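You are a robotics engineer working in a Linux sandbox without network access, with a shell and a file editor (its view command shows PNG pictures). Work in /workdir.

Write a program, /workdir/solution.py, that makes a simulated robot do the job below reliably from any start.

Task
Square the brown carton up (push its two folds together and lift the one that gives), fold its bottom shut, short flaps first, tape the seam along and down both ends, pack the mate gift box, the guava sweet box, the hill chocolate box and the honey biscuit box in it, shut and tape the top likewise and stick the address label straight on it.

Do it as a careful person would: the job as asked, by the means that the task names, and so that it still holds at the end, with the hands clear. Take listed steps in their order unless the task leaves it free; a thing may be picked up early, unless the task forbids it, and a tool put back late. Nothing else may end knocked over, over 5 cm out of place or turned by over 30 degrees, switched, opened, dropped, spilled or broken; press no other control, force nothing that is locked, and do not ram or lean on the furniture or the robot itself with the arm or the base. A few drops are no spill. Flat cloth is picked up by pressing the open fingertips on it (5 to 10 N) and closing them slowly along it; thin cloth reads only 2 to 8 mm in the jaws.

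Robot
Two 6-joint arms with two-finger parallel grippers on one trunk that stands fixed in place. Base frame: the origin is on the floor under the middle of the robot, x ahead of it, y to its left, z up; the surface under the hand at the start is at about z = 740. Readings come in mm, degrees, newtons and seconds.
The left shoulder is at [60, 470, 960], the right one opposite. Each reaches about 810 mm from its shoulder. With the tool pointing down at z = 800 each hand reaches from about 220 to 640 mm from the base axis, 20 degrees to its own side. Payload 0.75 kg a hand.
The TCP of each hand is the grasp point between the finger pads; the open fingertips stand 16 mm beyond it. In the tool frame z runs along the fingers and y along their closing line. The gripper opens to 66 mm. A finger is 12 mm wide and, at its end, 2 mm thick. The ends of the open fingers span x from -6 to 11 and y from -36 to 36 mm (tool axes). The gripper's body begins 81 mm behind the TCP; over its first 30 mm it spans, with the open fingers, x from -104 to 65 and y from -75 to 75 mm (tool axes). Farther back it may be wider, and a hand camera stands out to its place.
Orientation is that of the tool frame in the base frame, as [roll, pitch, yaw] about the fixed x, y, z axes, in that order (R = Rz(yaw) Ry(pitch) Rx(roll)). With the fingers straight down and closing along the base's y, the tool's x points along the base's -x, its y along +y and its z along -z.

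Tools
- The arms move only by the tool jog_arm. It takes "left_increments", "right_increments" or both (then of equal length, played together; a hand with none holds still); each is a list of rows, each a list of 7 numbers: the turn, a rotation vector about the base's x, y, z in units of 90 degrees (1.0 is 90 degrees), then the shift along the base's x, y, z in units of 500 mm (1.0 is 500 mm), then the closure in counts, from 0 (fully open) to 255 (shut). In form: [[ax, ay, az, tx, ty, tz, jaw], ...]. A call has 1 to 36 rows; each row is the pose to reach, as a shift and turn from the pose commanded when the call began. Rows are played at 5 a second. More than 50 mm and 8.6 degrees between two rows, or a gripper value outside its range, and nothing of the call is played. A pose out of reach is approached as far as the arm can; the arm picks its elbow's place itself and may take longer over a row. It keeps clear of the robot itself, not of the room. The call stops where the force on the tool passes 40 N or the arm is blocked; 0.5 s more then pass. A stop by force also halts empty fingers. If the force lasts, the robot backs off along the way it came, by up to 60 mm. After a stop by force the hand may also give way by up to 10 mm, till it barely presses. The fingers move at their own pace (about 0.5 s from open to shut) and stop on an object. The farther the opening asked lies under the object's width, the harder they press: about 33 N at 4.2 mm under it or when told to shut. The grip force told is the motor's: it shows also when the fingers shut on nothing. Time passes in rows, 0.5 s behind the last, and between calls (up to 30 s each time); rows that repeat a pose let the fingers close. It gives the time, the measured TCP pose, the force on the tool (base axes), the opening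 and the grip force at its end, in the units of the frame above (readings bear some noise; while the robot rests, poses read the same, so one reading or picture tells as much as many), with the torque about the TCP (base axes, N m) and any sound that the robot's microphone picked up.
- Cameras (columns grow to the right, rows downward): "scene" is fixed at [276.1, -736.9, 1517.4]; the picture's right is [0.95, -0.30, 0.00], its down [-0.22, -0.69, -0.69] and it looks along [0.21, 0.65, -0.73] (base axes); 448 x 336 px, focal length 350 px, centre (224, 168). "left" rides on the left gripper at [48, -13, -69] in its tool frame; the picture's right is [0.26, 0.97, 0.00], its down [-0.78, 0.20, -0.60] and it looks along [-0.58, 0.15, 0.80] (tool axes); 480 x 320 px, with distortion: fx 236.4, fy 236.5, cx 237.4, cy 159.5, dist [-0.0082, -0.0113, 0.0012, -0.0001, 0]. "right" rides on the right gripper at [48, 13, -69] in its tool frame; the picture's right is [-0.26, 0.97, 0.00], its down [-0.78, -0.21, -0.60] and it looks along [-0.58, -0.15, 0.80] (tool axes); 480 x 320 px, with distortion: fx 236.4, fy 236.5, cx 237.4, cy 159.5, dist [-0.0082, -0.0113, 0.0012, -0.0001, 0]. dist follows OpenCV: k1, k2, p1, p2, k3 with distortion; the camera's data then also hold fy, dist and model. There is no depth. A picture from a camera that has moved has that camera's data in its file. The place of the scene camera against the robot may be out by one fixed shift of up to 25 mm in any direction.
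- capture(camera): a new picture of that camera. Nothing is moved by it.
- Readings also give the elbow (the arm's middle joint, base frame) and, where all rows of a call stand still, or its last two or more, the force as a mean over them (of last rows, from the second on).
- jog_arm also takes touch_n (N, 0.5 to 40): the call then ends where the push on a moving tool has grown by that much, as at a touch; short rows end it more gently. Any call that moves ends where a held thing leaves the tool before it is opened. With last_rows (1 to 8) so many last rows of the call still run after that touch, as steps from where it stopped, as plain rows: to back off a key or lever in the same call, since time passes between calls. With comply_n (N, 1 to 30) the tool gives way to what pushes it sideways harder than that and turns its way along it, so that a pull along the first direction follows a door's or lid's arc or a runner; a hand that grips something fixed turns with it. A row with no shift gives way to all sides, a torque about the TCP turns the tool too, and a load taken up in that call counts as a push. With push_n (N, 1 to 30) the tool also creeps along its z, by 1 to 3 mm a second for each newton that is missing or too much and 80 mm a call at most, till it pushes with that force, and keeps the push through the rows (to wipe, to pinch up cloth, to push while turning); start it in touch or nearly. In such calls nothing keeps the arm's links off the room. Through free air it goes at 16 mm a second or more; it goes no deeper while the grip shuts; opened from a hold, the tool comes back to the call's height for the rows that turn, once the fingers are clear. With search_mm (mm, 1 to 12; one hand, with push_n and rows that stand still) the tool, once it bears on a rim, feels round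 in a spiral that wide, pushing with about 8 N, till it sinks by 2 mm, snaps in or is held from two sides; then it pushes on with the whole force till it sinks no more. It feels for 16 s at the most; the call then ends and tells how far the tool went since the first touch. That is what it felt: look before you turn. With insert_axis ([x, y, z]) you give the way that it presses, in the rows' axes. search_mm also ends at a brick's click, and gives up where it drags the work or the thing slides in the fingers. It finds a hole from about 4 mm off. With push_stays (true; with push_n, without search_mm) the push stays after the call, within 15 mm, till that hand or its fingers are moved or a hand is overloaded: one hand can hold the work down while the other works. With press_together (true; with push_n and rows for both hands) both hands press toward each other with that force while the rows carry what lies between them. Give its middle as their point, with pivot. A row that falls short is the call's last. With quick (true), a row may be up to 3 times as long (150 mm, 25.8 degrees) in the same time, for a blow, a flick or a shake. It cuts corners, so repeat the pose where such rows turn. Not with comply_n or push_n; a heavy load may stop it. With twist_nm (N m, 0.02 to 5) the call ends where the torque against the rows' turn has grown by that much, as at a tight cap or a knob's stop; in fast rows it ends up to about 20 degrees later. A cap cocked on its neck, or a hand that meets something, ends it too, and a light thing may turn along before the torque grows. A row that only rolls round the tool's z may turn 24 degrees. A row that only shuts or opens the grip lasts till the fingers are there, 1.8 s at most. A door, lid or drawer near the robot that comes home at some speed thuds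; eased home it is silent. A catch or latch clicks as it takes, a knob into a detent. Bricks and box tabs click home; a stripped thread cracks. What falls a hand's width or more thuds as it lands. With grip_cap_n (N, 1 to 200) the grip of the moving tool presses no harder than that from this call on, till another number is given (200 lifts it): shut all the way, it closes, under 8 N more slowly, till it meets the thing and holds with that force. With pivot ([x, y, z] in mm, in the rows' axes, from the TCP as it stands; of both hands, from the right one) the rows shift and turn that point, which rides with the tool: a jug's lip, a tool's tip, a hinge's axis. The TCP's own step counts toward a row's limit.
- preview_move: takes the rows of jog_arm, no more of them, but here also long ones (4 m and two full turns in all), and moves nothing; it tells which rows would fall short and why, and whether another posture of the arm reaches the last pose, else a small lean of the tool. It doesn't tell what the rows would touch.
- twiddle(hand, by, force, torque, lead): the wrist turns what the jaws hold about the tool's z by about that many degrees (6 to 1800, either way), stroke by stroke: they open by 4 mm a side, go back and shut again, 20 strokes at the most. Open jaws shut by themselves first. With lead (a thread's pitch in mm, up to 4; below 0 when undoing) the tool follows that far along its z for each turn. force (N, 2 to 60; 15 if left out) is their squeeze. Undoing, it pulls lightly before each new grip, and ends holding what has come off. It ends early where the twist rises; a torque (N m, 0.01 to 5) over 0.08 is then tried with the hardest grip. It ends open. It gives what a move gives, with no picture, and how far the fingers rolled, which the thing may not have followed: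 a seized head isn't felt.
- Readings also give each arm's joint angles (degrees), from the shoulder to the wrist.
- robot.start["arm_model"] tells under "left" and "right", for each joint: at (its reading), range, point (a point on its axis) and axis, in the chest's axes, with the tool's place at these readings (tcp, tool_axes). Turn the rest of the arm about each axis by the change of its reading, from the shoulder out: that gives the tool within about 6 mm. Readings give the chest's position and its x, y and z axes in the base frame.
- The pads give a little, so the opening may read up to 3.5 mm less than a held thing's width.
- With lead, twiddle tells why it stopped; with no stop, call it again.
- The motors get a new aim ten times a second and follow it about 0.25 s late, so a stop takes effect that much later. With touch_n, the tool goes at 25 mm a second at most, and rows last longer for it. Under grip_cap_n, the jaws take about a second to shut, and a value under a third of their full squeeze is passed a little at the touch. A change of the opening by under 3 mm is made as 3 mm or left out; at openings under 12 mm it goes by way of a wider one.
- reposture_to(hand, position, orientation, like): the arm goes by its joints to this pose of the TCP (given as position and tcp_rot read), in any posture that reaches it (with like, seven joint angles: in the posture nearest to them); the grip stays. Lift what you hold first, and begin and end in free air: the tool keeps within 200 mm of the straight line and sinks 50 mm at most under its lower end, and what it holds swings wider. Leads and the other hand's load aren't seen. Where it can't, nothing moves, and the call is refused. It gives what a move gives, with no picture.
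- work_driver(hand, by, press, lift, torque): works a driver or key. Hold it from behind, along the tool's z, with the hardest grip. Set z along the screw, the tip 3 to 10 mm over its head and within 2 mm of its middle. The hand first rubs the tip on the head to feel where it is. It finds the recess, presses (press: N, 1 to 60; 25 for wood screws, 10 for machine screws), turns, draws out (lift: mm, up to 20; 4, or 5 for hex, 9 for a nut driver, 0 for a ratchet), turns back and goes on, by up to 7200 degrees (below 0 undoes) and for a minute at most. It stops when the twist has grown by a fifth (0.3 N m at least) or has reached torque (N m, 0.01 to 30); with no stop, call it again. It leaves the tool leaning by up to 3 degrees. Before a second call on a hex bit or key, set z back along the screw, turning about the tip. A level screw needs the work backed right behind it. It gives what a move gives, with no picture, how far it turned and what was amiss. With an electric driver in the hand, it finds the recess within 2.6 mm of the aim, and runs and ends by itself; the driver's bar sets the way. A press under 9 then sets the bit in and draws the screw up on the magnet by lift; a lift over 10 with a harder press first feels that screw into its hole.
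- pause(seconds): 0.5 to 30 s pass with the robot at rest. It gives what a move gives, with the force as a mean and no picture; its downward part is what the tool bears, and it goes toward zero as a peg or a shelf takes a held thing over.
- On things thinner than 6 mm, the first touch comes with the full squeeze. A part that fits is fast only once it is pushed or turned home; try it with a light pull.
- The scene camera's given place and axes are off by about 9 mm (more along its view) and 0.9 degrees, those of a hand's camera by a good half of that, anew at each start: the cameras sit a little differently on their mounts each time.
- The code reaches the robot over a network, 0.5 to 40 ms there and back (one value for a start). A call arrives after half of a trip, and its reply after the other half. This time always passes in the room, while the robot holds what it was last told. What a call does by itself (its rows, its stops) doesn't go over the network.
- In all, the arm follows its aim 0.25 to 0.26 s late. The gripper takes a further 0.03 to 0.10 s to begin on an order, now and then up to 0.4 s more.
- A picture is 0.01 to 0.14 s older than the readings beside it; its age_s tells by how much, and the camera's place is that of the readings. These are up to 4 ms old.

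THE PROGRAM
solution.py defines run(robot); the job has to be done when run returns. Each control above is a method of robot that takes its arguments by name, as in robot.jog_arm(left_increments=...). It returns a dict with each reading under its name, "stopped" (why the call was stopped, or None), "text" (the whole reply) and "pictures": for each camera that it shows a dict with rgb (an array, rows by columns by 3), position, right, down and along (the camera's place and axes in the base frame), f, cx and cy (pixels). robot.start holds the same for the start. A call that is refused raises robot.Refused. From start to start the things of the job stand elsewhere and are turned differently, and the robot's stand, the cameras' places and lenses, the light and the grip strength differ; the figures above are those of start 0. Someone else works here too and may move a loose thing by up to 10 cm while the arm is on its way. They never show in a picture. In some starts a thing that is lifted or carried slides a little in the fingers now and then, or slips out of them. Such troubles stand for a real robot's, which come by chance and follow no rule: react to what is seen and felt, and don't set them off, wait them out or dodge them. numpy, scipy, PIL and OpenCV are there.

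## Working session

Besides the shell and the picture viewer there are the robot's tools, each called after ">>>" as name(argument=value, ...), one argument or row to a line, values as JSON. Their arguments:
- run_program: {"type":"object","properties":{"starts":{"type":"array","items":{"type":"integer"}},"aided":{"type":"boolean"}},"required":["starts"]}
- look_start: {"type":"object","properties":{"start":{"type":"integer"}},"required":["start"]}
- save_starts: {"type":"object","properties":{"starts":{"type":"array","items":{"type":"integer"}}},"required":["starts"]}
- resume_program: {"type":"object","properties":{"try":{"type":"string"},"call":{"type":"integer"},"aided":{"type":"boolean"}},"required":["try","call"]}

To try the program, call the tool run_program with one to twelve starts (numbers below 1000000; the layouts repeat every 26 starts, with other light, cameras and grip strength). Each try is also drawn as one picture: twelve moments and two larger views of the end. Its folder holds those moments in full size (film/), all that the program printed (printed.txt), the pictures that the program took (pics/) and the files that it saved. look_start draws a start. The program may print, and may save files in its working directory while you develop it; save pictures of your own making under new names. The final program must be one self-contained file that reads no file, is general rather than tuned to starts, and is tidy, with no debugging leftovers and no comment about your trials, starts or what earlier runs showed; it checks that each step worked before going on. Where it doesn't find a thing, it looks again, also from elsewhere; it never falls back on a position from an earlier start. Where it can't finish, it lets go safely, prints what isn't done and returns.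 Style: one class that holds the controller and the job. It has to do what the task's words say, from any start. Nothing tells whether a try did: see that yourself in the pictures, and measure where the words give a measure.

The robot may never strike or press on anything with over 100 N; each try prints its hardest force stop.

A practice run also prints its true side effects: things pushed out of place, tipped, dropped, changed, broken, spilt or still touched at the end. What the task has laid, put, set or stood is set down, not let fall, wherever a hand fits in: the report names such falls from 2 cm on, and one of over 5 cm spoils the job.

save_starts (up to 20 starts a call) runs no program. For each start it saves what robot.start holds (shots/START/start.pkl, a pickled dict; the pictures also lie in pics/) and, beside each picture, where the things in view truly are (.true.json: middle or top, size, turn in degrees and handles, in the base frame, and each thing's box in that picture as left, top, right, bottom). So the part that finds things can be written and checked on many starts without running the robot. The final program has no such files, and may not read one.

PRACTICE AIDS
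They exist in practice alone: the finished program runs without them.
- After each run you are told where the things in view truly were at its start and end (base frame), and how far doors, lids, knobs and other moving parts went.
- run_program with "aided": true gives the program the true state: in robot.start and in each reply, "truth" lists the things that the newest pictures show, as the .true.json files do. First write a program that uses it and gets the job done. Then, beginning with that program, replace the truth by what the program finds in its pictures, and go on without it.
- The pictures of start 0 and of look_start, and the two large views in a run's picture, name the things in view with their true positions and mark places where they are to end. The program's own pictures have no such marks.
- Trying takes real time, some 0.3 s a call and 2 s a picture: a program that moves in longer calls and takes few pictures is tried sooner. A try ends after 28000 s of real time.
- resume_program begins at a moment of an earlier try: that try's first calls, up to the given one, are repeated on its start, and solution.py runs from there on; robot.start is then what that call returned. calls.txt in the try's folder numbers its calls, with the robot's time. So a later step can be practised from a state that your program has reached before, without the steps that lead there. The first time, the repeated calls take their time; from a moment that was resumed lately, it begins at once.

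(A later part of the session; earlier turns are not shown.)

```bash
cd /workdir; cat src/a_head.py src/b_move.py
```

```text
"""Makes up, packs, tapes and labels a carton with two arms.

Lengths are in mm and angles in degrees. A pose is (TCP position, tool axes, opening).
The carton's own axes are `along` its seam, toward the robot, and `across` it, toward the left.
"""
import itertools
import re
from types import SimpleNamespace

import cv2
import numpy as np
from scipy.spatial.transform import Rotation

X, Y, Z = np.eye(3)
HANDS = LEFT, RIGHT = 'left', 'right'
SIDE = {LEFT: -1, RIGHT: 1}

# The robot.
SHOULDER = {LEFT: np.array([60.0, 470, 960]), RIGHT: np.array([60.0, -470, 960])}
UPPER_ARM, ELBOW_CRANK, FOREARM, WRIST, REACH = 305.9, 11.31, 300.0, 199.7, 590.0
JOINT_LOW = np.array([-175, -104, 33, -175, -105, -175])
JOINT_HIGH = np.array([175, 70, 178, 175, 126, 175])
OPEN, FINGERTIP = 66.0, 16.0
STICTION = np.array([.2, .15, .4, .12, .12, .2])
# Spread of an arm's faults: joint zeros, place of the arm, place and turn of its camera.
FAULT_SPREAD = np.array([1, .4, .4, 3, 1.5, 3, 3, 3, 3, 3.5, 3.5, 3.5, .5, .5, .5])
EDGE_NOISE, CELL = 2.0, 4

# The things.
TABLE = 740.0
HALF_LENGTH, HALF_WIDTH, WALL, FLAP = 122.0, 87.0, 101.0, 86.0
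BOXES = {'mate gift box': ('green', (105, 55, 40)), 'guava sweet box': ('red', (90, 54, 34)),
         'hill chocolate box': ('purple', (100, 48, 26)), 'honey biscuit box': ('yellow', (85, 55, 40))}
LABEL, LABEL_HEIGHT = (114, 76), 75
HANDLE, HUB, ROLLER = np.array([-52, -17, 0.0]), np.array([37, 10.5, 0]), np.array([141.5, -50.5, 0])
# Where both arms reach the carton well, as (x, y, yaw of `across`).
WORK_SPOT, TURN_SPOT, PACK_SPOT = (365, -95, 60), (375, -60, 85), (360, -25, 85)
# For each box: its place along the seam, the tool's lean toward the robot, and where along the box it is held.
STACKS = {'mate gift box': (-52, 30, 0), 'hill chocolate box': (-52, 30, 0),
          'guava sweet box': (60, -3, -18), 'honey biscuit box': (60, -3, -18)}
# Colours as log(red / green) and log(blue / green), less those of the table.
TINTS = [('table', 0, 0), ('table', .07, -.09), ('table', -.05, .07), ('grey', .17, .22), ('grey', .1, .36),
         ('green', -.27, -.2), ('red', 1.1, .27), ('red', .75, .27), ('purple', .48, .68),
         ('yellow', .3, -.5), ('yellow', .5, -.7), ('card', .38, -.06), ('card', .53, -.2),
         ('orange', .8, -.15), ('orange', .8, -.55)]


def vec(*parts):
    return np.array(parts, float)


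def norm(v):
    return float(np.linalg.norm(v))


def unit(v):
    return v / (norm(v) + 1e-12)


def wrap(angle, period=360):
    return (angle + period / 2) % period - period / 2


def sin(angle):
    return np.sin(np.radians(angle))


def cos(angle):
    return np.cos(np.radians(angle))


def heading(yaw):
    return vec(cos(yaw), sin(yaw), 0)


def yaw_of(v):
    return np.degrees(np.arctan2(v[1], v[0]))


def turn(rotation_vector):
    return cv2.Rodrigues(np.radians(rotation_vector))[0]


def turn_of(matrix):
    return Rotation.from_matrix(matrix).as_rotvec(degrees=True)


def axes(z, x):
    """Tool axes with the fingers along z and the camera's side toward x."""
    z = unit(z)
    y = unit(np.cross(z, x))
    return np.column_stack([np.cross(y, z), y, z])


def leaning(camera_side, *leans):
    """Axes of a tool that points down and leans by each (direction, angle)."""
    return axes(-Z - sum(way * sin(angle) / cos(angle) for way, angle in leans), camera_side)


def tips_at(point, tool, opening, side=0):
    """The pose with the fingertips' middle (or, by `side`, one fingertip) at a point."""
    return point - tool @ vec(0, side * opening / 2, FINGERTIP), tool, opening


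def shifted(pose, shift=0, opening=None):
    return pose[0] + shift, pose[1], pose[2] if opening is None else opening


def backed(pose, distance, opening=None):
    return shifted(pose, -distance * pose[1][:, 2], opening)


def raised(pose):
    return shifted(backed(pose, 25), 35 * Z)


def between(a, b, share):
    return a[0] + (b[0] - a[0]) * share, turn(turn_of(b[1] @ a[1].T) * share) @ a[1], b[2]


def steps(a, b, step, swing):
    return max(norm(b[0] - a[0]) / step, norm(turn_of(b[1] @ a[1].T)) / swing)


def watching(hand, eye, target, roll=0, opening=OPEN):
    """The pose from which a hand's camera sees a target just clear of the fingertips."""
    tool = axes(target - eye, (SHOULDER[hand] - eye) * (1, 1, 0) - 400 * Z) @ turn(Z * roll) @ turn(Y * 22)
    return eye - tool @ vec(48, 13 * SIDE[hand], -69), tool, opening


def forward(hand, q):
    """TCP, tool axes and elbow at these joint angles."""
    side = SIDE[hand]
    upper = turn(Z * side * q[0]) @ turn(Y * (q[1] + ELBOW_CRANK))
    lower = upper @ turn(Y * (q[2] - ELBOW_CRANK))
    tool = lower @ turn(Z * side * q[3]) @ turn(Y * q[4]) @ turn(Z * side * q[5])
    elbow = SHOULDER[hand] + upper[:, 2] * UPPER_ARM
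    return elbow + lower[:, 2] * FOREARM + tool[:, 2] * WRIST, tool, elbow


def inverse(hand, pose, flipped=False):
    """Joint angles for a pose; the arm is stretched toward one that is out of reach."""
    side = SIDE[hand]
    wrist = pose[0] - pose[1][:, 2] * WRIST - SHOULDER[hand]
    bend = np.degrees(np.arccos(np.clip((wrist @ wrist - UPPER_ARM ** 2 - FOREARM ** 2)
                                        / (2 * UPPER_ARM * FOREARM), -1, 1)))
    lean = yaw_of((wrist[2], norm(wrist[:2]))) - yaw_of((UPPER_ARM + FOREARM * cos(bend), FOREARM * sin(bend)))
    m = (turn(Z * yaw_of(wrist)) @ turn(Y * (lean + bend))).T @ pose[1]
    roll, pitch, spin = yaw_of(m[:, 2]), np.degrees(np.arccos(np.clip(m[2, 2], -1, 1))), yaw_of((-m[2, 0], m[2, 1]))
    if flipped:
        roll, pitch, spin = wrap(roll + 180), -pitch, wrap(spin + 180)
    return vec(side * yaw_of(wrist), lean - ELBOW_CRANK, bend + ELBOW_CRANK, side * roll, pitch, side * spin)


def nudged(hand, pose, q, change):
    """A pose after a small change of its joint angles `q`."""
    (a, a_tool, _), (b, b_tool, _) = forward(hand, q), forward(hand, q + change)
    return pose[0] + b - a, b_tool @ a_tool.T @ pose[1], pose[2]


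def sag(q):
    """How far the joints give under the arm's own weight."""
    return vec(0, sin(q[1] + ELBOW_CRANK) + .43 * sin(q[1] + q[2]), .62 * sin(q[1] + q[2]), 0, 0, 0)


def leeway(hand, pose, flipped=False):
    """Degrees between a pose and the nearest joint limit; below zero it is out of reach."""
    q = inverse(hand, pose, flipped)
    spare = REACH - norm(pose[0] - pose[1][:, 2] * WRIST - SHOULDER[hand])
    return min((q - JOINT_LOW).min(), (JOINT_HIGH - q).min(), spare / 2)


def hull(opening):
    """Points on the outside of the gripper, in tool axes."""
    points = [(x * (6 + .325 * d), y * (opening / 2 + 2 + .46 * d), d)
              for d in (0, 15, 30, 50, 75) for x in (-1, 1) for y in (-1, 1)]
    points += itertools.product((-22, 22), (-75, -38, 0, 38, 75), (97, 121))
    points += itertools.product((-120, -85, -50), (-25, 25), (111, 156))
    points += itertools.product((45, 70), (-30, 30), (80, 125))
    points += itertools.product((-30, 30), (-30, 30), (160, 200, 240))
    return np.array(points) * (1, 1, -1) + Z * FINGERTIP


def block(foot, yaw, size):
    """An upright block as (middle, axes, half size)."""
    return vec(*foot) + Z * size[2] / 2, turn(Z * yaw), vec(*size) / 2


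def clearance(points, blocks):
    """Least distance from points to blocks, negative inside."""
    return min((np.abs((points - middle) @ frame) - half).max(1).min() for middle, frame, half in blocks)


def quad(corner, a, b):
    return np.array([corner, corner + a, corner + a + b, corner + b])


def plate(middle, a, b):
    return quad(middle - a / 2 - b / 2, a, b)


def faces(middle, frame, half):
    """The top and the sides of a block."""
    a, b, c = (frame * half).T
    return np.array([plate(middle + c, 2 * a, 2 * b)] + [plate(middle + s * u, 2 * v, 2 * c)
                                                         for u, v in ((a, b), (b, a)) for s in (-1, 1)])


def flat_shape(x, y, yaw):
    """The flat carton, by the middle of its left fold and the way to the right one."""
    fold, u, w = vec(x, y, TABLE), heading(yaw), heading(yaw + 90)
    sheets = (2, 170, 267, 10.5), (170, 410, 275, 13), (2, 240, 274, 3), (240, 410, 267, 6)
    return np.array([plate(fold + u * (a + b) / 2 + Z * z, u * (b - a), w * width) for a, b, width, z in sheets])


def tube_shape(x, y, yaw, angle):
    """The opened carton on its side, given like the flat one, with the angle at its right foot."""
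    u, w = heading(yaw), heading(yaw + 90)
    foot, floor, wall = vec(x, y, TABLE + 2), u * 2 * HALF_LENGTH, (u * cos(angle) + Z * sin(angle)) * 2 * HALF_WIDTH
    return np.array([plate(foot + floor / 2 + k * (wall + 2 * Z), floor, w * 275) for k in (0, 1)]
                    + [plate(foot + wall / 2 + k * floor + (4 * k - 2) * u, wall, w * 267) for k in (0, 1)])


def carton_shape(rim, x, y, yaw, shear, near, far, back, front):
    """The standing carton, with its flaps folded in by the four angles."""
    a, b, quads = heading(yaw + 90) * (HALF_LENGTH + 1.5), heading(yaw + shear) * (HALF_WIDTH + 1.5), []
    for out, side, top, angle in (a, b, rim - 4, near), (-a, b, rim - 4, far), (b, a, rim, back), (-b, a, rim, front):
        inward = unit(np.cross(np.cross(out, side), side))
        quads.append(quad(vec(x, y, TABLE) + out - side, 2 * side, Z * (top - TABLE)))
        width = side - 3 * unit(side)
        quads.append(quad(vec(x, y, top) + out - width, 2 * width, FLAP * (Z * cos(angle) + inward * sin(angle))))
    return np.array(quads)


def gun_shape(origin, frame):
    """The red parts of the tape gun: its handle and the hub of the roll."""
    rim = [HUB + 36 * heading(a) + 27 * Z for a in range(0, 360, 20)]
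    hub = [[HUB + 27 * Z, rim[k - 2], rim[k - 1], rim[k]] for k in range(0, 18, 2)]
    return np.vstack([faces(vec(-93, -17, 0), np.eye(3), vec(60, 11, 15)), hub]) @ frame.T + origin


def outline(quads, shape):
    """Points on the outline of quads in a picture, as (face, edge, share of it, outward normal)."""
    sides = np.roll(quads, -1, 1) - quads
    length = np.linalg.norm(sides, axis=2)
    counts = np.clip(length // 5, 1, 60).astype(int).ravel()
    face, edge = np.divmod(np.repeat(np.arange(len(counts)), counts), 4)
    share = np.concatenate([(np.arange(n) + .5) / n for n in counts])
    point = quads[face, edge] + share[:, None] * sides[face, edge]
    normal = sides[face, edge][:, ::-1] * (1, -1) / (length[face, edge, None] + 1e-9)

    def covered(p):
        offset = p[:, None, None] - quads
        cross = sides[..., 0] * offset[..., 1] - sides[..., 1] * offset[..., 0]
        return ((cross > 0).all(2) | (cross < 0).all(2)).any(1)

    ahead, behind = covered(point + .4 * normal), covered(point - .4 * normal)
    keep = (ahead != behind) & (point > 5).all(1) & (point < vec(shape[1], shape[0]) - 6).all(1)
    return face[keep], edge[keep], share[keep], (normal * np.where(ahead, -1, 1)[:, None])[keep]


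def sample(image, pixels):
    pixels = pixels.astype(np.float32)
    return cv2.remap(image, pixels[..., 0], pixels[..., 1], cv2.INTER_LINEAR)


class CartonJob:
    """The controller and the job. A step that cannot be done raises RuntimeError."""

    def __init__(self, robot):
        self.robot, self.now = robot, robot.start
        self.fault = {h: np.zeros(15) for h in HANDS}
        self.goal, self.lead, self.aim, self.command, self.drift = {}, {}, {}, {}, {}
        for hand in HANDS:
            self.take_up(hand, nudged(hand, self.read(hand), self.joints(hand), -sag(self.joints(hand))))
        self.load = {h: np.zeros((0, 3)) for h in HANDS}
        self.table_tint = {h: vec(-.18, -.22) for h in HANDS}
        self.cells = np.stack(np.broadcast_arrays(*np.mgrid[140:800:CELL, -820:520:CELL], TABLE), -1)
        self.obstacles = {'table': block((400, 0, TABLE - 100), 0, (2000, 3000, 100)),
                          'stand': block((0, 0, 0), 0, (380, 1300, 833))}
        self.floor = self.tabletop = self.flat = self.tube = self.carton = self.gun = self.gun_grip = self.label = None
        self.boxes, self.heard = {}, ''

    # Moving

    def joints(self, hand):
        return np.delete(self.now[hand + '_joint angles'], 2)

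    def read(self, hand):
        """The pose that the motors tell."""
        tool = Rotation.from_euler('xyz', self.now[hand + '_tcp_rot'], degrees=True).as_matrix()
        return vec(*self.now[hand + '_position']), tool, self.now[hand + '_grip_width']

    def flipped(self, hand):
        return self.joints(hand)[4] < 0

    def corrected(self, hand, pose, sign, flipped=None):
        """Turns a motor pose into the true one (sign 1), or a true one into the motors' (sign -1)."""
        fault = sign * self.fault[hand]
        q = inverse(hand, pose, self.flipped(hand) if flipped is None else flipped)
        return shifted(nudged(hand, pose, q, fault[:6]), fault[6:9])

    def pose(self, hand):
        return self.corrected(hand, self.read(hand), 1)

    def tips(self, hand, side=0):
        position, tool, opening = self.pose(hand)
        return position + tool @ vec(0, side * opening / 2, FINGERTIP)

    def lag(self, hand):
        return self.goal[hand][0] - self.pose(hand)[0]

    def force(self, hand):
        return vec(*self.now.get(hand + '_mean force', self.now[hand + '_force']))

    def holds(self, hand, width, play=5):
        return abs(self.read(hand)[2] + 1 - width) < play

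    def take_up(self, hand, command):
        """Starts afresh from the pose that the robot holds as its command."""
        q = inverse(hand, command, self.flipped(hand))
        self.command[hand], self.aim[hand] = command, nudged(hand, command, q, sag(q))
        self.goal[hand], self.drift[hand] = self.corrected(hand, self.aim[hand], 1), (q + sag(q), np.zeros(6))
        self.drop_lead(hand)

    def commanded(self, hand, aim):
        """The pose to command so that the joints, which sag and stick, come to a motor pose."""
        q, (last, drift) = inverse(hand, aim, self.flipped(hand)), self.drift[hand]
        drift = np.clip(drift + (q - last) / .15, -1, 1)
        self.aim[hand], self.drift[hand] = aim, (q, drift)
        return nudged(hand, aim, q, (STICTION + vec(0, sag(q)[1] / 2, 0, 0, 0, 0)) * drift - sag(q))

    def send(self, rows, **options):
        """Plays rows of motor poses. Returns why it stopped: None, 'touch', 'slip' or 'jam'."""
        commands, pace = {h: [self.command[h]] for h in rows}, 3 if 'quick' in options else 1
        for k in range(max(map(len, rows.values()))):
            pairs = {h: (commands[h][-1], self.commanded(h, r[min(k, len(r) - 1)])) for h, r in rows.items()}
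            count = 1 + int(max(steps(*pair, 49 * pace, 8.4 * pace) for pair in pairs.values()))
            for h, pair in pairs.items():
                commands[h] += [between(*pair, (n + 1) / count) for n in range(count)]
        for first in range(0, max(map(len, commands.values())) - 1, 36):
            part = {h: r[first:first + 37] for h, r in commands.items()}
            increments = {h + '_increments': [np.r_[turn_of(tool @ r[0][1].T) / 90, (position - r[0][0]) / 500,
                                                    np.clip(255 * (1 - opening / OPEN), 0, 255)].tolist()
                                              for position, tool, opening in r[1:]] for h, r in part.items()}
            self.now = self.robot.jog_arm(**increments, **options)
            self.heard += ' '.join(re.findall('heard:.*', self.now['text']))
            self.command.update({h: r[-1] for h, r in part.items()})
            why = self.now['stopped']
            if why:
                row = re.search(r'row (\d+)', why)
                for hand, r in part.items():
                    k = int(np.clip(int(row.group(1)) if row else 1, 1, len(r) - 1))
                    read, way = self.read(hand), r[k][0] - r[k - 1][0]
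                    on_line = r[k - 1][0] + way * ((read[0] - r[k - 1][0]) @ way) / max(way @ way, 1e-6), r[k][1]
                    self.take_up(hand, (*(on_line if "row's line" in why else read[:2]), r[k][2]))
                return 'touch' if 'as was asked' in why else 'slip' if 'held thing' in why else 'jam'
        return None

    def move(self, ways, step=30, swing=7, hold=0, **options):
        """Takes the hands in straight lines, and together, through their lists of poses."""
        rows, last = {h: [] for h in ways}, dict(self.aim)
        for poses in zip(*ways.values()):
            aims = {h: self.corrected(h, (p[0] + self.lead[h][0], self.lead[h][1] @ p[1], p[2]), -1)
                    for h, p in zip(ways, poses)}
            count = max(1, int(np.ceil(max(steps(last[h], aims[h], step, swing) for h in ways))))
            for h in ways:
                rows[h] += [between(last[h], aims[h], (k + 1) / count) for k in range(count)]
            last = aims
        self.goal.update({h: way[-1] for h, way in ways.items()})
        return self.send({h: r + r[-1:] * hold for h, r in rows.items()}, **options)

    def go(self, hand, *poses, **options):
        return self.move({hand: poses}, **options)

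    def grip(self, hands, opening, **options):
        self.goal.update({h: shifted(self.goal[h], 0, opening) for h in hands})
        return self.send({h: [shifted(self.aim[h], 0, opening)] for h in hands}, **options)

    def correct_lead(self, hand, gain=1.0, limit=45):
        shift, twist = self.lead[hand]
        shift = shift + gain * self.lag(hand)
        miss = turn_of(self.goal[hand][1] @ self.pose(hand)[1].T)
        self.lead[hand] = unit(shift) * min(norm(shift), limit), turn(miss * (gain == 1)) @ twist

    def settle(self, hands, tolerance=2.5, tries=2):
        """Makes up for the soft joints until the hands stand at their goals."""
        for _ in range(tries):
            if max(norm(self.lag(h)) for h in hands) < tolerance:
                return
            for h in hands:
                self.correct_lead(h)
            self.move({h: [self.goal[h]] for h in hands})

    def follow(self, ways, gain=.6, limit=30):
        """Leads the hands through poses against a load, pose by pose. Returns whether they got through."""
        for poses in zip(*ways.values()):
            stop = self.move({h: [p] for h, p in zip(ways, poses)}, step=12)
            if stop == 'jam' or max(norm(self.force(h)) for h in ways) > limit:
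                return False
            for h in ways:
                self.correct_lead(h, gain)
        return True

    def drop_lead(self, *hands):
        self.lead.update({h: (np.zeros(3), np.eye(3)) for h in hands})

    def body(self, hand, pose):
        """Points on the gripper, its load and the underside of the forearm."""
        forearm = np.linspace(pose[0] - pose[1][:, 2] * WRIST, forward(hand, inverse(hand, pose))[2], 5) - 30 * Z
        return np.vstack([np.vstack([hull(pose[2]), self.load[hand]]) @ pose[1].T + pose[0], forearm])

    def blocks(self, *without):
        return [b for name, b in self.obstacles.items() if name not in without]

    def route(self, hand, start, end, opening, blocks):
        """Joint angles along a free way between two sets of them, lifted as little as needed."""
        def lifted(q, angle):
            up = forward(hand, q - vec(0, angle, 0, 0, 0, 0))
            pose = up[0] + (forward(hand, q)[1] - up[1])[:, 2] * WRIST, forward(hand, q)[1]
            return np.clip(inverse(hand, pose, q[4] < 0), JOINT_LOW, JOINT_HIGH)

        best = None
        for rise, fall in (0, 0), (10, 0), (0, 10), (10, 10), (20, 8), (8, 20), (20, 20), (32, 15), (15, 32), (35, 35):
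            knots = [start] + [lifted(q, a) for q, a in ((start, rise), (end, fall)) if a] + [end]
            way = np.vstack([start] + [np.linspace(a, b, 2 + int(np.abs(b - a).max() / 3))[1:]
                                       for a, b in zip(knots, knots[1:])])
            poses = [(*forward(hand, q)[:2], opening) for q in way]
            gaps = np.array([clearance(self.body(hand, p), blocks) for p in poses])
            gone = np.cumsum([0] + [norm(a[0] - b[0]) for a, b in zip(poses, poses[1:])])
            spare = (gaps - np.minimum(22, np.minimum(gaps[0] + gone / 8, gaps[-1] + (gone[-1] - gone) / 8))).min()
            if best is None or spare > best[0] + 2:
                best = spare, way
            if spare > -4:
                break
        return best[1]

    def travel(self, ways, step=75, swing=16, hold=1):
        """Takes the hands quickly by their joints through lists of poses, round what is in the way."""
        rows = {}
        for hand, way in ways.items():
            blocks, flipped = self.blocks(), self.flipped(hand)
            for other in set(HANDS) - set(ways):
                position, tool, _ = self.pose(other)
                blocks.append((position + tool @ vec(-20, 0, -140), tool, vec(95, 70, 70)))
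            last, poses, q = self.aim[hand], [], inverse(hand, self.aim[hand], flipped)
            for pose in way:
                if leeway(hand, pose, flipped) < -8:
                    raise RuntimeError(f'the {hand} hand does not reach {pose[0].round()}')
                route = self.route(hand, q, inverse(hand, self.corrected(hand, pose, -1), flipped), pose[2], blocks)
                fine = [(*forward(hand, a + (b - a) * k / 3)[:2], pose[2]) for a, b in zip(route, route[1:]) for k in (1, 2, 3)]
                for this, following in zip(fine, fine[1:] + [None]):
                    if following is None or steps(last, following, step, swing) > 1:
                        poses.append(last := this)
                q = route[-1]
            rows[hand] = poses + poses[-1:] * hold
            self.goal[hand] = way[-1]
        self.drop_lead(*ways)
        stop = self.send(rows, quick=True)
        if stop == 'jam':
            raise RuntimeError('an arm was stopped on its way')
        return stop

    def repose(self, hand, pose, flipped):
        """Goes to a pose in free air, with the wrist bent the other way if need be."""
        if flipped == self.flipped(hand):
            self.travel({hand: [pose]})
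            return
        aim = shifted(self.corrected(hand, pose, -1, flipped), 0, self.aim[hand][2])
        self.now = self.robot.reposture_to(
            hand=hand, position=aim[0].tolist(), like=np.insert(inverse(hand, aim, flipped), 2, 0).tolist(),
            orientation=Rotation.from_matrix(aim[1]).as_euler('xyz', degrees=True).tolist())
        if self.now['stopped']:
            raise RuntimeError('an arm was stopped on its way')
        self.take_up(hand, aim)

    def resting(self, hand):
        return watching(hand, vec(300, -SIDE[hand] * 330 - 70, 1180), vec(380, -90, 830))
```

```bash
cd /workdir; cat src/c_see.py src/d_start.py
```

```text
    # Seeing

    def look(self, hand):
        """A picture from a hand's camera, with a mask for each colour."""
        reply = self.robot.capture(camera=hand)
        return self.view_of(hand, reply['pictures'][hand], self.joints(hand), self.read(hand))

    def view_of(self, hand, shot, joints, pose):
        lens = np.array([[shot['f'], 0, shot['cx']], [0, shot.get('fy', shot['f']), shot['cy']], [0, 0, 1]])
        rgb = cv2.undistort(shot['rgb'], lens, vec(*shot.get('dist', [0] * 5))).astype(np.float32)
        view = SimpleNamespace(hand=hand, lens=lens, rgb=rgb, joints=joints, eye=vec(*shot['position']),
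                               axes=np.column_stack([shot['right'], shot['down'], shot['along']]))
        fingers = np.zeros(rgb.shape[:2], np.uint8)
        for side in (-1, 1):
            corners = [vec(x * (8 + .325 * d), side * (pose[2] / 2 - 2 + y * (6 + .46 * d)), FINGERTIP + 2 - d)
                       for d in (0, 72) for x in (-1, 1) for y in (0, 1)]
            pixels = self.project(view, corners @ pose[1].T + pose[0], np.zeros(15))
            cv2.fillConvexPoly(fingers, cv2.convexHull(pixels.astype(np.int32)), 1)
        scene = rgb[..., 1][(fingers == 0) & (rgb.min(2) < 190)]
        smooth = cv2.GaussianBlur(rgb, (0, 0), .7) * np.float32(np.clip(105 / np.median(scene), 1, 2.5))
        light = np.log(smooth + 8)
        tint = light[..., ::2] - light[..., 1:2]
        table = (np.abs(tint - self.table_tint[hand]).max(2) < .13) & (tint.max(2) < -.06) & (smooth[..., 1] > 50)
        if table.mean() > .05:
            self.table_tint[hand] = np.median(tint[table], 0)
        tint = tint - self.table_tint[hand].astype(np.float32)
        nearest = np.argmin([(tint[..., 0] - r) ** 2 + (tint[..., 1] - b) ** 2 for _, r, b in TINTS], 0)
        names = [name for name, _, _ in TINTS]
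        nearest[(smooth.max(2) < 13) | (fingers > 0) & (smooth.max(2) < 90)] = names.index('grey')
        masks = {name: (np.array(names) == name)[nearest].astype(np.float32) for name in set(names)}
        masks['white'] = masks['grey'] * (smooth.min(2) > 150)
        masks['hidden'] = cv2.morphologyEx(masks['grey'] - masks['white'], cv2.MORPH_OPEN, np.ones((4, 4)))
        for name, size in ('card', 5), ('white', 7), ('red', 7), ('purple', 7), ('yellow', 7), ('green', 11):
            solid = cv2.medianBlur(masks[name], 3)
            masks[name] = cv2.morphologyEx(solid, cv2.MORPH_CLOSE, cv2.getStructuringElement(cv2.MORPH_ELLIPSE, (size, size)))
        view.masks = masks
        return view

    def camera(self, view, fault=None):
        """The true place and axes of the camera that took a view."""
        fault = self.fault[view.hand] if fault is None else fault
        read, tool, _ = forward(view.hand, view.joints)
        true, true_tool, _ = forward(view.hand, view.joints + fault[:6])
        eye = true + fault[6:9] + true_tool @ ((view.eye - read) @ tool + fault[9:12])
        return eye, true_tool @ tool.T @ view.axes @ turn(fault[12:])

    def project(self, view, points, fault=None):
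        eye, frame = self.camera(view, fault)
        rays = (points - eye) @ frame @ view.lens.T
        return rays[..., :2] / np.maximum(rays[..., 2:], 1)

    def floor_map(self, views, colour, height):
        """Per cell of the table: 1 where the views show the colour at that height, -1 where another, 0 if hidden."""
        votes, weights = 0, 1e-3
        for view in views:
            pixels = self.project(view, self.cells + Z * height)
            rays = self.cells + Z * height - view.eye
            seen = sample(1 - view.masks['hidden'] * (.7 if colour == 'white' else 1), pixels)
            seen = seen * (rays[..., 2] ** 2 / (rays ** 2).sum(2)) ** 2
            votes, weights = votes + seen * (2 * sample(view.masks[colour], pixels) - 1), weights + seen
        return (votes / (weights + .05)).astype(np.float32)

    def scan(self, views, colour, height, size, yaws, allowed=True):
        """Where a level rectangle of a colour fits best, as (x, y, yaw) and a score up to 1."""
        chart, best = self.floor_map(views, colour, height), (None, -1)
        half = int(np.hypot(*size) / 2 / CELL) + 6
        grid = np.stack(np.mgrid[-half:half + 1, -half:half + 1], -1) * CELL
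        for yaw in yaws:
            out = (np.abs(grid @ turn(Z * yaw)[:2, :2]) - vec(*size) / 2).max(2)
            inner, rim = out < 0, (out > 3) & (out < 22)
            score = cv2.filter2D(chart, -1, (.6 * inner / inner.sum() - .4 * rim / rim.sum()).astype(np.float32),
                                 borderType=cv2.BORDER_CONSTANT) * allowed
            if score.max() > best[1]:
                best = vec(*self.cells[np.unravel_index(score.argmax(), score.shape)][:2], yaw), score.max()
        return best

    def cover(self, views, shape, guess, strides):
        """Shifts a model of card until its silhouettes cover the card in the views."""
        charts = [cv2.resize(2 * v.masks['card'] - 1 + v.masks['hidden'], None, fx=.25, fy=.25, interpolation=cv2.INTER_AREA)
                  for v in views]

        def score(values):
            total = 0
            for view, chart in zip(views, charts):
                silhouette = np.zeros(chart.shape, np.uint8)
                for corners in np.clip(self.project(view, shape(values)) * 2, -8000, 8000).astype(np.int32):
                    cv2.fillConvexPoly(silhouette, corners, 1, shift=3)
                total += (chart * silhouette).sum()
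            return total

        best = vec(*guess)
        for scale in (4, 4, 4, 2, 2, 1, 1):
            for stride in np.diag(strides)[np.nonzero(strides)] * scale:
                best = max((best, best + stride, best - stride), key=score)
        return best

    def edges(self, view, colour, quads, reach):
        """Seeks the colour's edge across the model's outline: which points, their normals and where it was found."""
        face, edge, share, normal = outline(self.project(view, quads), view.rgb.shape)
        if not len(face):
            return None
        start = self.project(view, quads[face, edge] * (1 - share[:, None]) + quads[face, (edge + 1) % 4] * share[:, None])
        steps = np.arange(-reach - 4, reach + 4.1, .5)
        lines = start[:, None] + steps[:, None] * normal[:, None]
        total = np.cumsum(sample(view.masks[colour], lines), 1)
        fall, where = (2 * total[:, 8:-8] - total[:, :-16] - total[:, 16:]) / 8, steps[8:-8] + .25
        best = np.argmax(fall - .25 * np.abs(where) / reach, 1)
        shades = sample(view.rgb, lines)
        slope = np.linalg.norm(shades[:, 2:] - shades[:, :-2], axis=2) ** 3 * (np.abs(steps[1:-1] - where[best, None]) < 1.8)
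        found = start + normal * (slope @ steps[1:-1] / (slope.sum(1) + 1e-9))[:, None]
        shown = 1 - view.masks['hidden'] * (colour != 'white')
        good = (fall.max(1) > .55) & (sample(shown, (found + 4 * normal)[None])[0] > .5)
        open_view = sample(shown, (start + 4 * normal)[None])[0] > .5
        return SimpleNamespace(view=view, face=face[good], edge=edge[good], share=share[good, None],
                               normal=normal[good], found=found[good], expected=(open_view | good).sum())

    def fit(self, views, model, guess, spread, reaches=(14, 8, 4, 3), calibrate=False):
        """Fits a model, which gives (colour, quads) pairs, to the outlines in the views.

        With `calibrate` the arms' faults are fitted along with it. Returns the values, their
        uncertainty, and the share of the outline in view that agrees."""
        n = len(guess)
        prior, spread = vec(*guess), vec(*spread)
        values = prior.copy()
        if calibrate:
            prior, spread = np.r_[prior, np.zeros(30)], np.r_[spread, FAULT_SPREAD, FAULT_SPREAD]
            values = np.r_[values, self.fault[LEFT], self.fault[RIGHT]]

        def faults(v):
            return dict(zip(HANDS, v[n:].reshape(2, -1))) if calibrate else self.fault

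        def misses(v):
            parts, fault, out = model(v[:n]), faults(v), []
            for k, m in marks:
                quads = parts[k][1]
                points = quads[m.face, m.edge] * (1 - m.share) + quads[m.face, (m.edge + 1) % 4] * m.share
                out.append(((self.project(m.view, points, fault[m.view.hand]) - m.found) * m.normal).sum(1))
            return np.concatenate(out)

        for reach in reaches:
            marks = [(k, self.edges(view, colour, quads, reach))
                     for view in views for k, (colour, quads) in enumerate(model(values[:n]))]
            marks = [(k, m) for k, m in marks if m]
            if sum(len(m.face) for _, m in marks) < 8:
                return values[:n], spread[:n], 0
            miss = left = misses(values)
            slope = np.array([misses(values + step) - miss for step in np.eye(len(values)) * .02]).T / .02
            for scale in (reach, reach / 2, reach / 4, reach / 4):
                weighted = slope.T / (1 + (left / scale) ** 2) / EDGE_NOISE ** 2
                information = weighted @ slope + np.diag(spread ** -2.0)
                step = -np.linalg.solve(information, weighted @ miss + (values - prior) / spread ** 2)
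                left = miss + slope @ step
            values = values + step
            self.fault = faults(values)
        agree = (np.abs(left) < 2).sum() / sum(m.expected for _, m in marks)
        return values[:n], np.sqrt(np.diag(np.linalg.inv(information)))[:n], agree

    # Finding the things

    def survey(self):
        """Finds everything on the table, and learns from these pictures how the arms' readings err."""
        stations = {LEFT: [((290, 260, 1200), (430, 130), 0), ((300, 90, 1120), (400, -110), 60),
                           ((440, 200, 1110), (430, -20), -55), ((330, 330, 1130), (430, 260), -20)],
                    RIGHT: [((290, -340, 1220), (430, -270), 0), ((400, -480, 1130), (410, -300), 55),
                            ((330, -190, 1130), (410, -230), -60), ((370, -540, 1130), (460, -520), 10)]}
        views = []
        for station in zip(*stations.values()):
            self.travel({h: [watching(h, vec(*eye), vec(*target, TABLE), roll)]
                         for h, (eye, target, roll) in zip(HANDS, station)})
            views += [self.look(h) for h in HANDS]
        self.study(views)

    def study(self, views):
        x, y = self.cells[..., 0], self.cells[..., 1]
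        place, score = self.scan(views[1::2], 'card', 10, (410, 270), range(-135, -44, 5), x > 220)
        if score < .3:
            raise RuntimeError('the flat carton is not to be seen')
        guess = place - 205 * heading(place[2])
        self.flat, _, agree = self.fit(views, lambda v: [('card', flat_shape(*v))], guess, (50, 50, 10),
                                       (32, 20, 12, 6, 4), calibrate=True)
        if agree < .5:
            raise RuntimeError('the flat carton does not look as it should')
        table = cv2.morphologyEx((self.floor_map(views, 'table', 0) > .3).astype(np.uint8), cv2.MORPH_OPEN, np.ones((7, 7)))
        self.tabletop = cv2.fillConvexPoly(np.zeros_like(table), cv2.convexHull(cv2.findNonZero(table)), 1) > 0
        found = {name: self.seek_box(name, views, y > place[1]) for name in BOXES}
        found = {name: box for name, box in found.items() if box is not None}

        def model(v):
            return [('card', flat_shape(*v[:3]))] + [(BOXES[name][0], faces(*block((*w[:2], TABLE), w[2], BOXES[name][1])))
                                                     for name, w in zip(found, v[3:].reshape(-1, 3))]

        guess = np.r_[self.flat, np.ravel([(*box.foot[:2], box.yaw) for box in found.values()])]
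        values = self.fit(views, model, guess, (50, 50, 10) * (len(found) + 1), (6, 4, 3), calibrate=True)[0]
        self.flat = values[:3]
        for name, w in zip(found, values[3:].reshape(-1, 3)):
            self.note_box(name, SimpleNamespace(foot=vec(*w[:2], TABLE), yaw=w[2], size=BOXES[name][1]))
        self.seek_label(views)
        self.seek_gun(views, y < place[1])
        self.floor = self.floor_map(views, 'table', 0) > 0
        for box in found.values():
            self.floor |= np.hypot(x - box.foot[0], y - box.foot[1]) < 75
        self.floor &= self.tabletop
        self.goal = {h: self.corrected(h, self.aim[h], 1) for h in HANDS}

    def seek_box(self, name, views, region=True, expected=None):
        """Looks for a box on the table: where it is expected, else anywhere, lying flat or on its side."""
        colour, (length, width, height) = BOXES[name]
        best = None, .62
        tries = [(expected.size, 0, (*expected.foot[:2], expected.yaw))] if expected else []
        for size, handicap, place in tries + [((length, width, height), 0, None), ((length, height, width), .12, None)]:
            if place is None:
                place, score = self.scan(views, colour, size[2], size[:2], range(0, 180, 10), self.tabletop & region)
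                if score < .4:
                    continue
            values, doubt, agree = self.fit(views, lambda v: [(colour, faces(*block(v[:3], v[3], size)))],
                                            (*place[:2], TABLE, place[2]), (20, 20, 1.5, 10))
            if agree - handicap > best[1] and doubt[:2].max() < 6:
                best = SimpleNamespace(foot=vec(*values[:2], TABLE), yaw=values[3], size=size), agree - handicap
            if best[1] > .8:
                break
        return best[0]

    def note_box(self, name, box):
        self.boxes[name], self.obstacles[name] = box, block(box.foot, box.yaw, box.size)

    def seek_label(self, views):
        """Looks for the label on its feeder; its yaw points from its free end into the feeder."""
        place, score = self.scan(views, 'white', LABEL_HEIGHT, LABEL, range(-60, 61, 6),
                                 self.tabletop & (self.cells[..., 1] > self.flat[1] - 60))
        if score < .4:
            return False
        self.label = self.fit(views, lambda v: [('white', faces(*block((*v[:2], TABLE), v[2], (*LABEL, LABEL_HEIGHT)))[:1])],
                              place, (20, 20, 10), (8, 4, 3))[0]
        self.note_label()
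        return True

    def note_label(self):
        foot, yaw = vec(*self.label[:2], TABLE), self.label[2]
        self.obstacles['feeder'] = block(foot + 26 * heading(yaw), yaw, (122, 120, LABEL_HEIGHT + 1))
        self.obstacles['label'] = block(foot + (LABEL_HEIGHT - 4) * Z, yaw, (*LABEL, 8))

    def seek_gun(self, views, region=True):
        """Looks for the tape gun on the table, by the red of its handle and hub."""
        handle, score = self.scan(views, 'red', 42, (116, 24), range(-90, 90, 6), self.tabletop & region)
        if score < .35:
            return False
        fits = []
        for yaw in handle[2], handle[2] + 180:
            guess = vec(*handle[:2], yaw) + turn(Z * yaw) @ vec(93, 17, 0)
            fits.append(self.fit(views, lambda v: [('red', gun_shape(vec(*v[:2], TABLE + 29), turn(Z * v[2])))],
                                 guess, (25, 25, 10), (16, 8, 4, 3)))
        values, _, agree = max(fits, key=lambda fit: fit[2])
        if agree < .55:
            return False
        self.gun = values
        self.obstacles['gun'] = block((*values[:2], TABLE), values[2], (307, 125, 58))
        return True

    def search(self, hand, what, seek, near):
        """Looks from further and further places round `near` until seek(views) succeeds."""
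        views = []
        for offset in (0, 0), (0, 160), (0, -160), (130, 0), (-110, 0):
            target = vec(*(near[:2] + offset), TABLE)
            toward = unit((SHOULDER[hand] - target) * (1, 1, 0))
            poses = [watching(hand, target + toward * back + Z * 400, target) for back in range(40, 400, 40)]
            poses = [p for p in poses if leeway(hand, p) > 5]
            if poses:
                self.repose(hand, poses[0], False)
                views.append(self.look(hand))
                if seek(views):
                    return
        raise RuntimeError(f'the {what} is not to be seen')

    # The boxes

    def box_grip(self, box, end, lean, offset=0, tilt=0):
        """The open jaws astride a box, with the camera toward one of its ends."""
        way = heading(box.yaw) * end
        height = max(box.size[2] - 18, 6 + OPEN / 2 * sin(abs(tilt)))
        return tips_at(box.foot + way * offset + Z * height, turn(way * tilt) @ leaning(way, (way, lean)), OPEN)

    def free_grip(self, hand, blocks, *grip, tilts=(0, 9, -9, 17, -17)):
        """Such a grip that the hand can reach, tilted sideways as little as it must be; else None."""
        for tilt in tilts:
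            pose = self.box_grip(*grip, tilt)
            if (all(leeway(hand, p) > 3 for p in (pose, backed(pose, 50), raised(pose)))
                    and all(clearance(self.body(hand, p), blocks) > 4 for p in (pose, backed(pose, 50)))):
                return pose
        return None

    def packing_ends(self, name, box):
        """The ends of a box with which the left hand can take it as it must for packing."""
        blocks = self.blocks(name, 'table', 'carton') + [block((*PACK_SPOT[:2], TABLE), PACK_SPOT[2], (200, 265, 195))]
        return [end for end in (1, -1) if self.free_grip(LEFT, blocks, box, end, *STACKS[name][1:])]

    def well_placed(self, name, box):
        lowest = faces(*block(box.foot, box.yaw, box.size))[..., 1].min()
        return lowest > max(105, self.flat[1] + 85) and bool(self.packing_ends(name, box))

    def parking_plan(self, name, hand, suits, span):
        """A grip on a box, a free spot in a span of y that suits it, and the pose there."""
        box, blocks = self.boxes[name], self.blocks(name, 'table')
        grips = [(end, lean) for lean in (0, 15, -15, 28, -25, 38) for end in (1, -1)
                 if self.free_grip(hand, blocks, box, end, lean, 0)][:3]
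        rim = np.array([(a, b, 0) for a in np.linspace(-.5, .5, 5) for b in (-.5, 0, .5)]) * box.size
        floor = cv2.erode(self.floor.astype(np.uint8), np.ones((7, 7)))
        spots = sorted(itertools.product(range(240, 640, 15), range(*span, 15), range(0, 180, 15)),
                       key=lambda s: s[1] + .5 * abs(s[0] - 340) + .4 * abs(s[2] - 90))
        for gap, (x, y, yaw) in itertools.product((34, 24), spots if grips else ()):
            points = rim @ turn(Z * yaw).T + (x, y, TABLE + 10)
            cells = np.round((points - self.cells[0, 0])[:, :2] / CELL).astype(int)
            if (norm(vec(x, y, 0) - SHOULDER[hand] * (1, 1, 0)) > 720 or clearance(points, blocks) < gap
                    or not floor[tuple(np.minimum(cells, np.array(floor.shape) - 1).T)].all()):
                continue
            spot = SimpleNamespace(foot=vec(x, y, TABLE), yaw=yaw, size=box.size)
            for (end, lean), way in itertools.product(grips, (1, -1)) if suits(spot) else ():
                if place := self.free_grip(hand, blocks, spot, way, lean, 0, tilts=[0] if hand == LEFT else (0, 12, -12)):
                    return end, lean, spot, shifted(place, 0, 0)
        return None

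    def find_box(self, name, hand=LEFT):
        def seek(views):
            box = self.seek_box(name, views, self.cells[..., 1] > -330)
            if box:
                self.note_box(name, box)
            return box

        self.search(hand, name, seek, self.boxes[name].foot if name in self.boxes else vec(400, 150, TABLE))

    def take_box(self, hand, name, end, lean, offset=0):
        """Looks closely at a box and grips it. Returns False if it has to be planned anew."""
        box, blocks = self.boxes[name], self.blocks(name, 'table')
        grip = self.free_grip(hand, blocks, box, end, lean, offset) or self.box_grip(box, end, lean, offset)
        self.travel({hand: [max((shifted(backed(grip, back), grip[1][:, 0] * aside) for back, aside in ((105, 22), (75, 0))),
                                key=lambda p: min(leeway(hand, p), 3))]})
        seen = self.seek_box(name, [self.look(hand)], np.linalg.norm(self.cells - box.foot, axis=2) < 150, box)
        if not seen:
            self.find_box(name, hand)
            return False
        seen.yaw = box.yaw + wrap(seen.yaw - box.yaw, 180)
        self.note_box(name, seen)
        if norm(seen.foot - box.foot) > 14 or abs(seen.yaw - box.yaw) > 10 or seen.size != box.size:
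            return False
        twist = turn(Z * (seen.yaw - box.yaw))
        grip = seen.foot + twist @ (grip[0] - box.foot), twist @ grip[1], OPEN
        self.go(hand, backed(grip, 36))
        self.settle([hand])
        self.go(hand, grip, step=15)
        if self.lag(hand) @ grip[1][:, 2] < 9:
            self.grip([hand], 0, grip_cap_n=14)
            if self.holds(hand, box.size[1]):
                upright = self.box_grip(seen, end, lean, offset)
                corners = faces(*self.obstacles.pop(name)).reshape(-1, 3)
                self.load[hand] = (corners - upright[0]) @ upright[1]
                return True
        self.go(hand, grip, backed(grip, 70), step=20, grip_cap_n=200)
        return False

    def carried(self, hand, name, stop):
        """Whether the box is still in the hand; if not, it is looked for where it fell."""
        if not stop and self.holds(hand, self.boxes[name].size[1]):
            return True
        self.load[hand] = np.zeros((0, 3))
        self.boxes[name].foot = vec(*self.tips(hand)[:2], TABLE)
        self.go(hand, backed(self.goal[hand], 40, OPEN), grip_cap_n=200)
        self.find_box(name, hand)
        return False

    def put_box(self, hand):
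        self.grip([hand], OPEN, grip_cap_n=200)
        self.load[hand] = np.zeros((0, 3))

    def park(self, name, relay):
        """Tries to move a box out of the carton's way or, as a relay, to where the left hand reaches it well.

        Returns False if there is no way to."""
        def handy(spot):
            return any(self.free_grip(LEFT, self.blocks(name, 'table'), spot, end, 0, 0) for end in (1, -1))

        hand = RIGHT if relay else LEFT
        plan = (self.parking_plan(name, hand, handy, (-90, 200)) if relay else
                self.parking_plan(name, hand, lambda spot: self.well_placed(name, spot), (150, 460)))
        if not plan:
            return False
        end, lean, spot, place = plan
        other = LEFT if relay else RIGHT
        if relay or self.goal[RIGHT][0][1] > -250:
            self.travel({other: [shifted(self.resting(other), -SIDE[other] * 120 * Y)]})
        if self.take_box(hand, name, end, lean):
            stop = self.travel({hand: [raised(self.goal[hand]), raised(place)]}, step=55, swing=14, hold=0)
            if self.carried(hand, name, stop) and self.carried(hand, name, self.go(hand, shifted(place, -2 * Z), step=20)):
                self.put_box(hand)
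                self.go(hand, backed(place, 60, OPEN))
                self.note_box(name, spot)
        return True

    def make_room(self):
        """Moves the boxes that lie where the carton will be worked on."""
        for name in BOXES:
            if name not in self.boxes:
                self.find_box(name)
        for _ in range(14):
            astray = sorted((n for n in BOXES if not self.well_placed(n, self.boxes[n])), key=lambda n: -self.boxes[n].foot[1])
            if not any(self.park(name, relay) for relay in (False, True) for name in astray):
                break
        if min(box.foot[1] for box in self.boxes.values()) < 120:
            raise RuntimeError('a box is in the way and cannot be moved')
```

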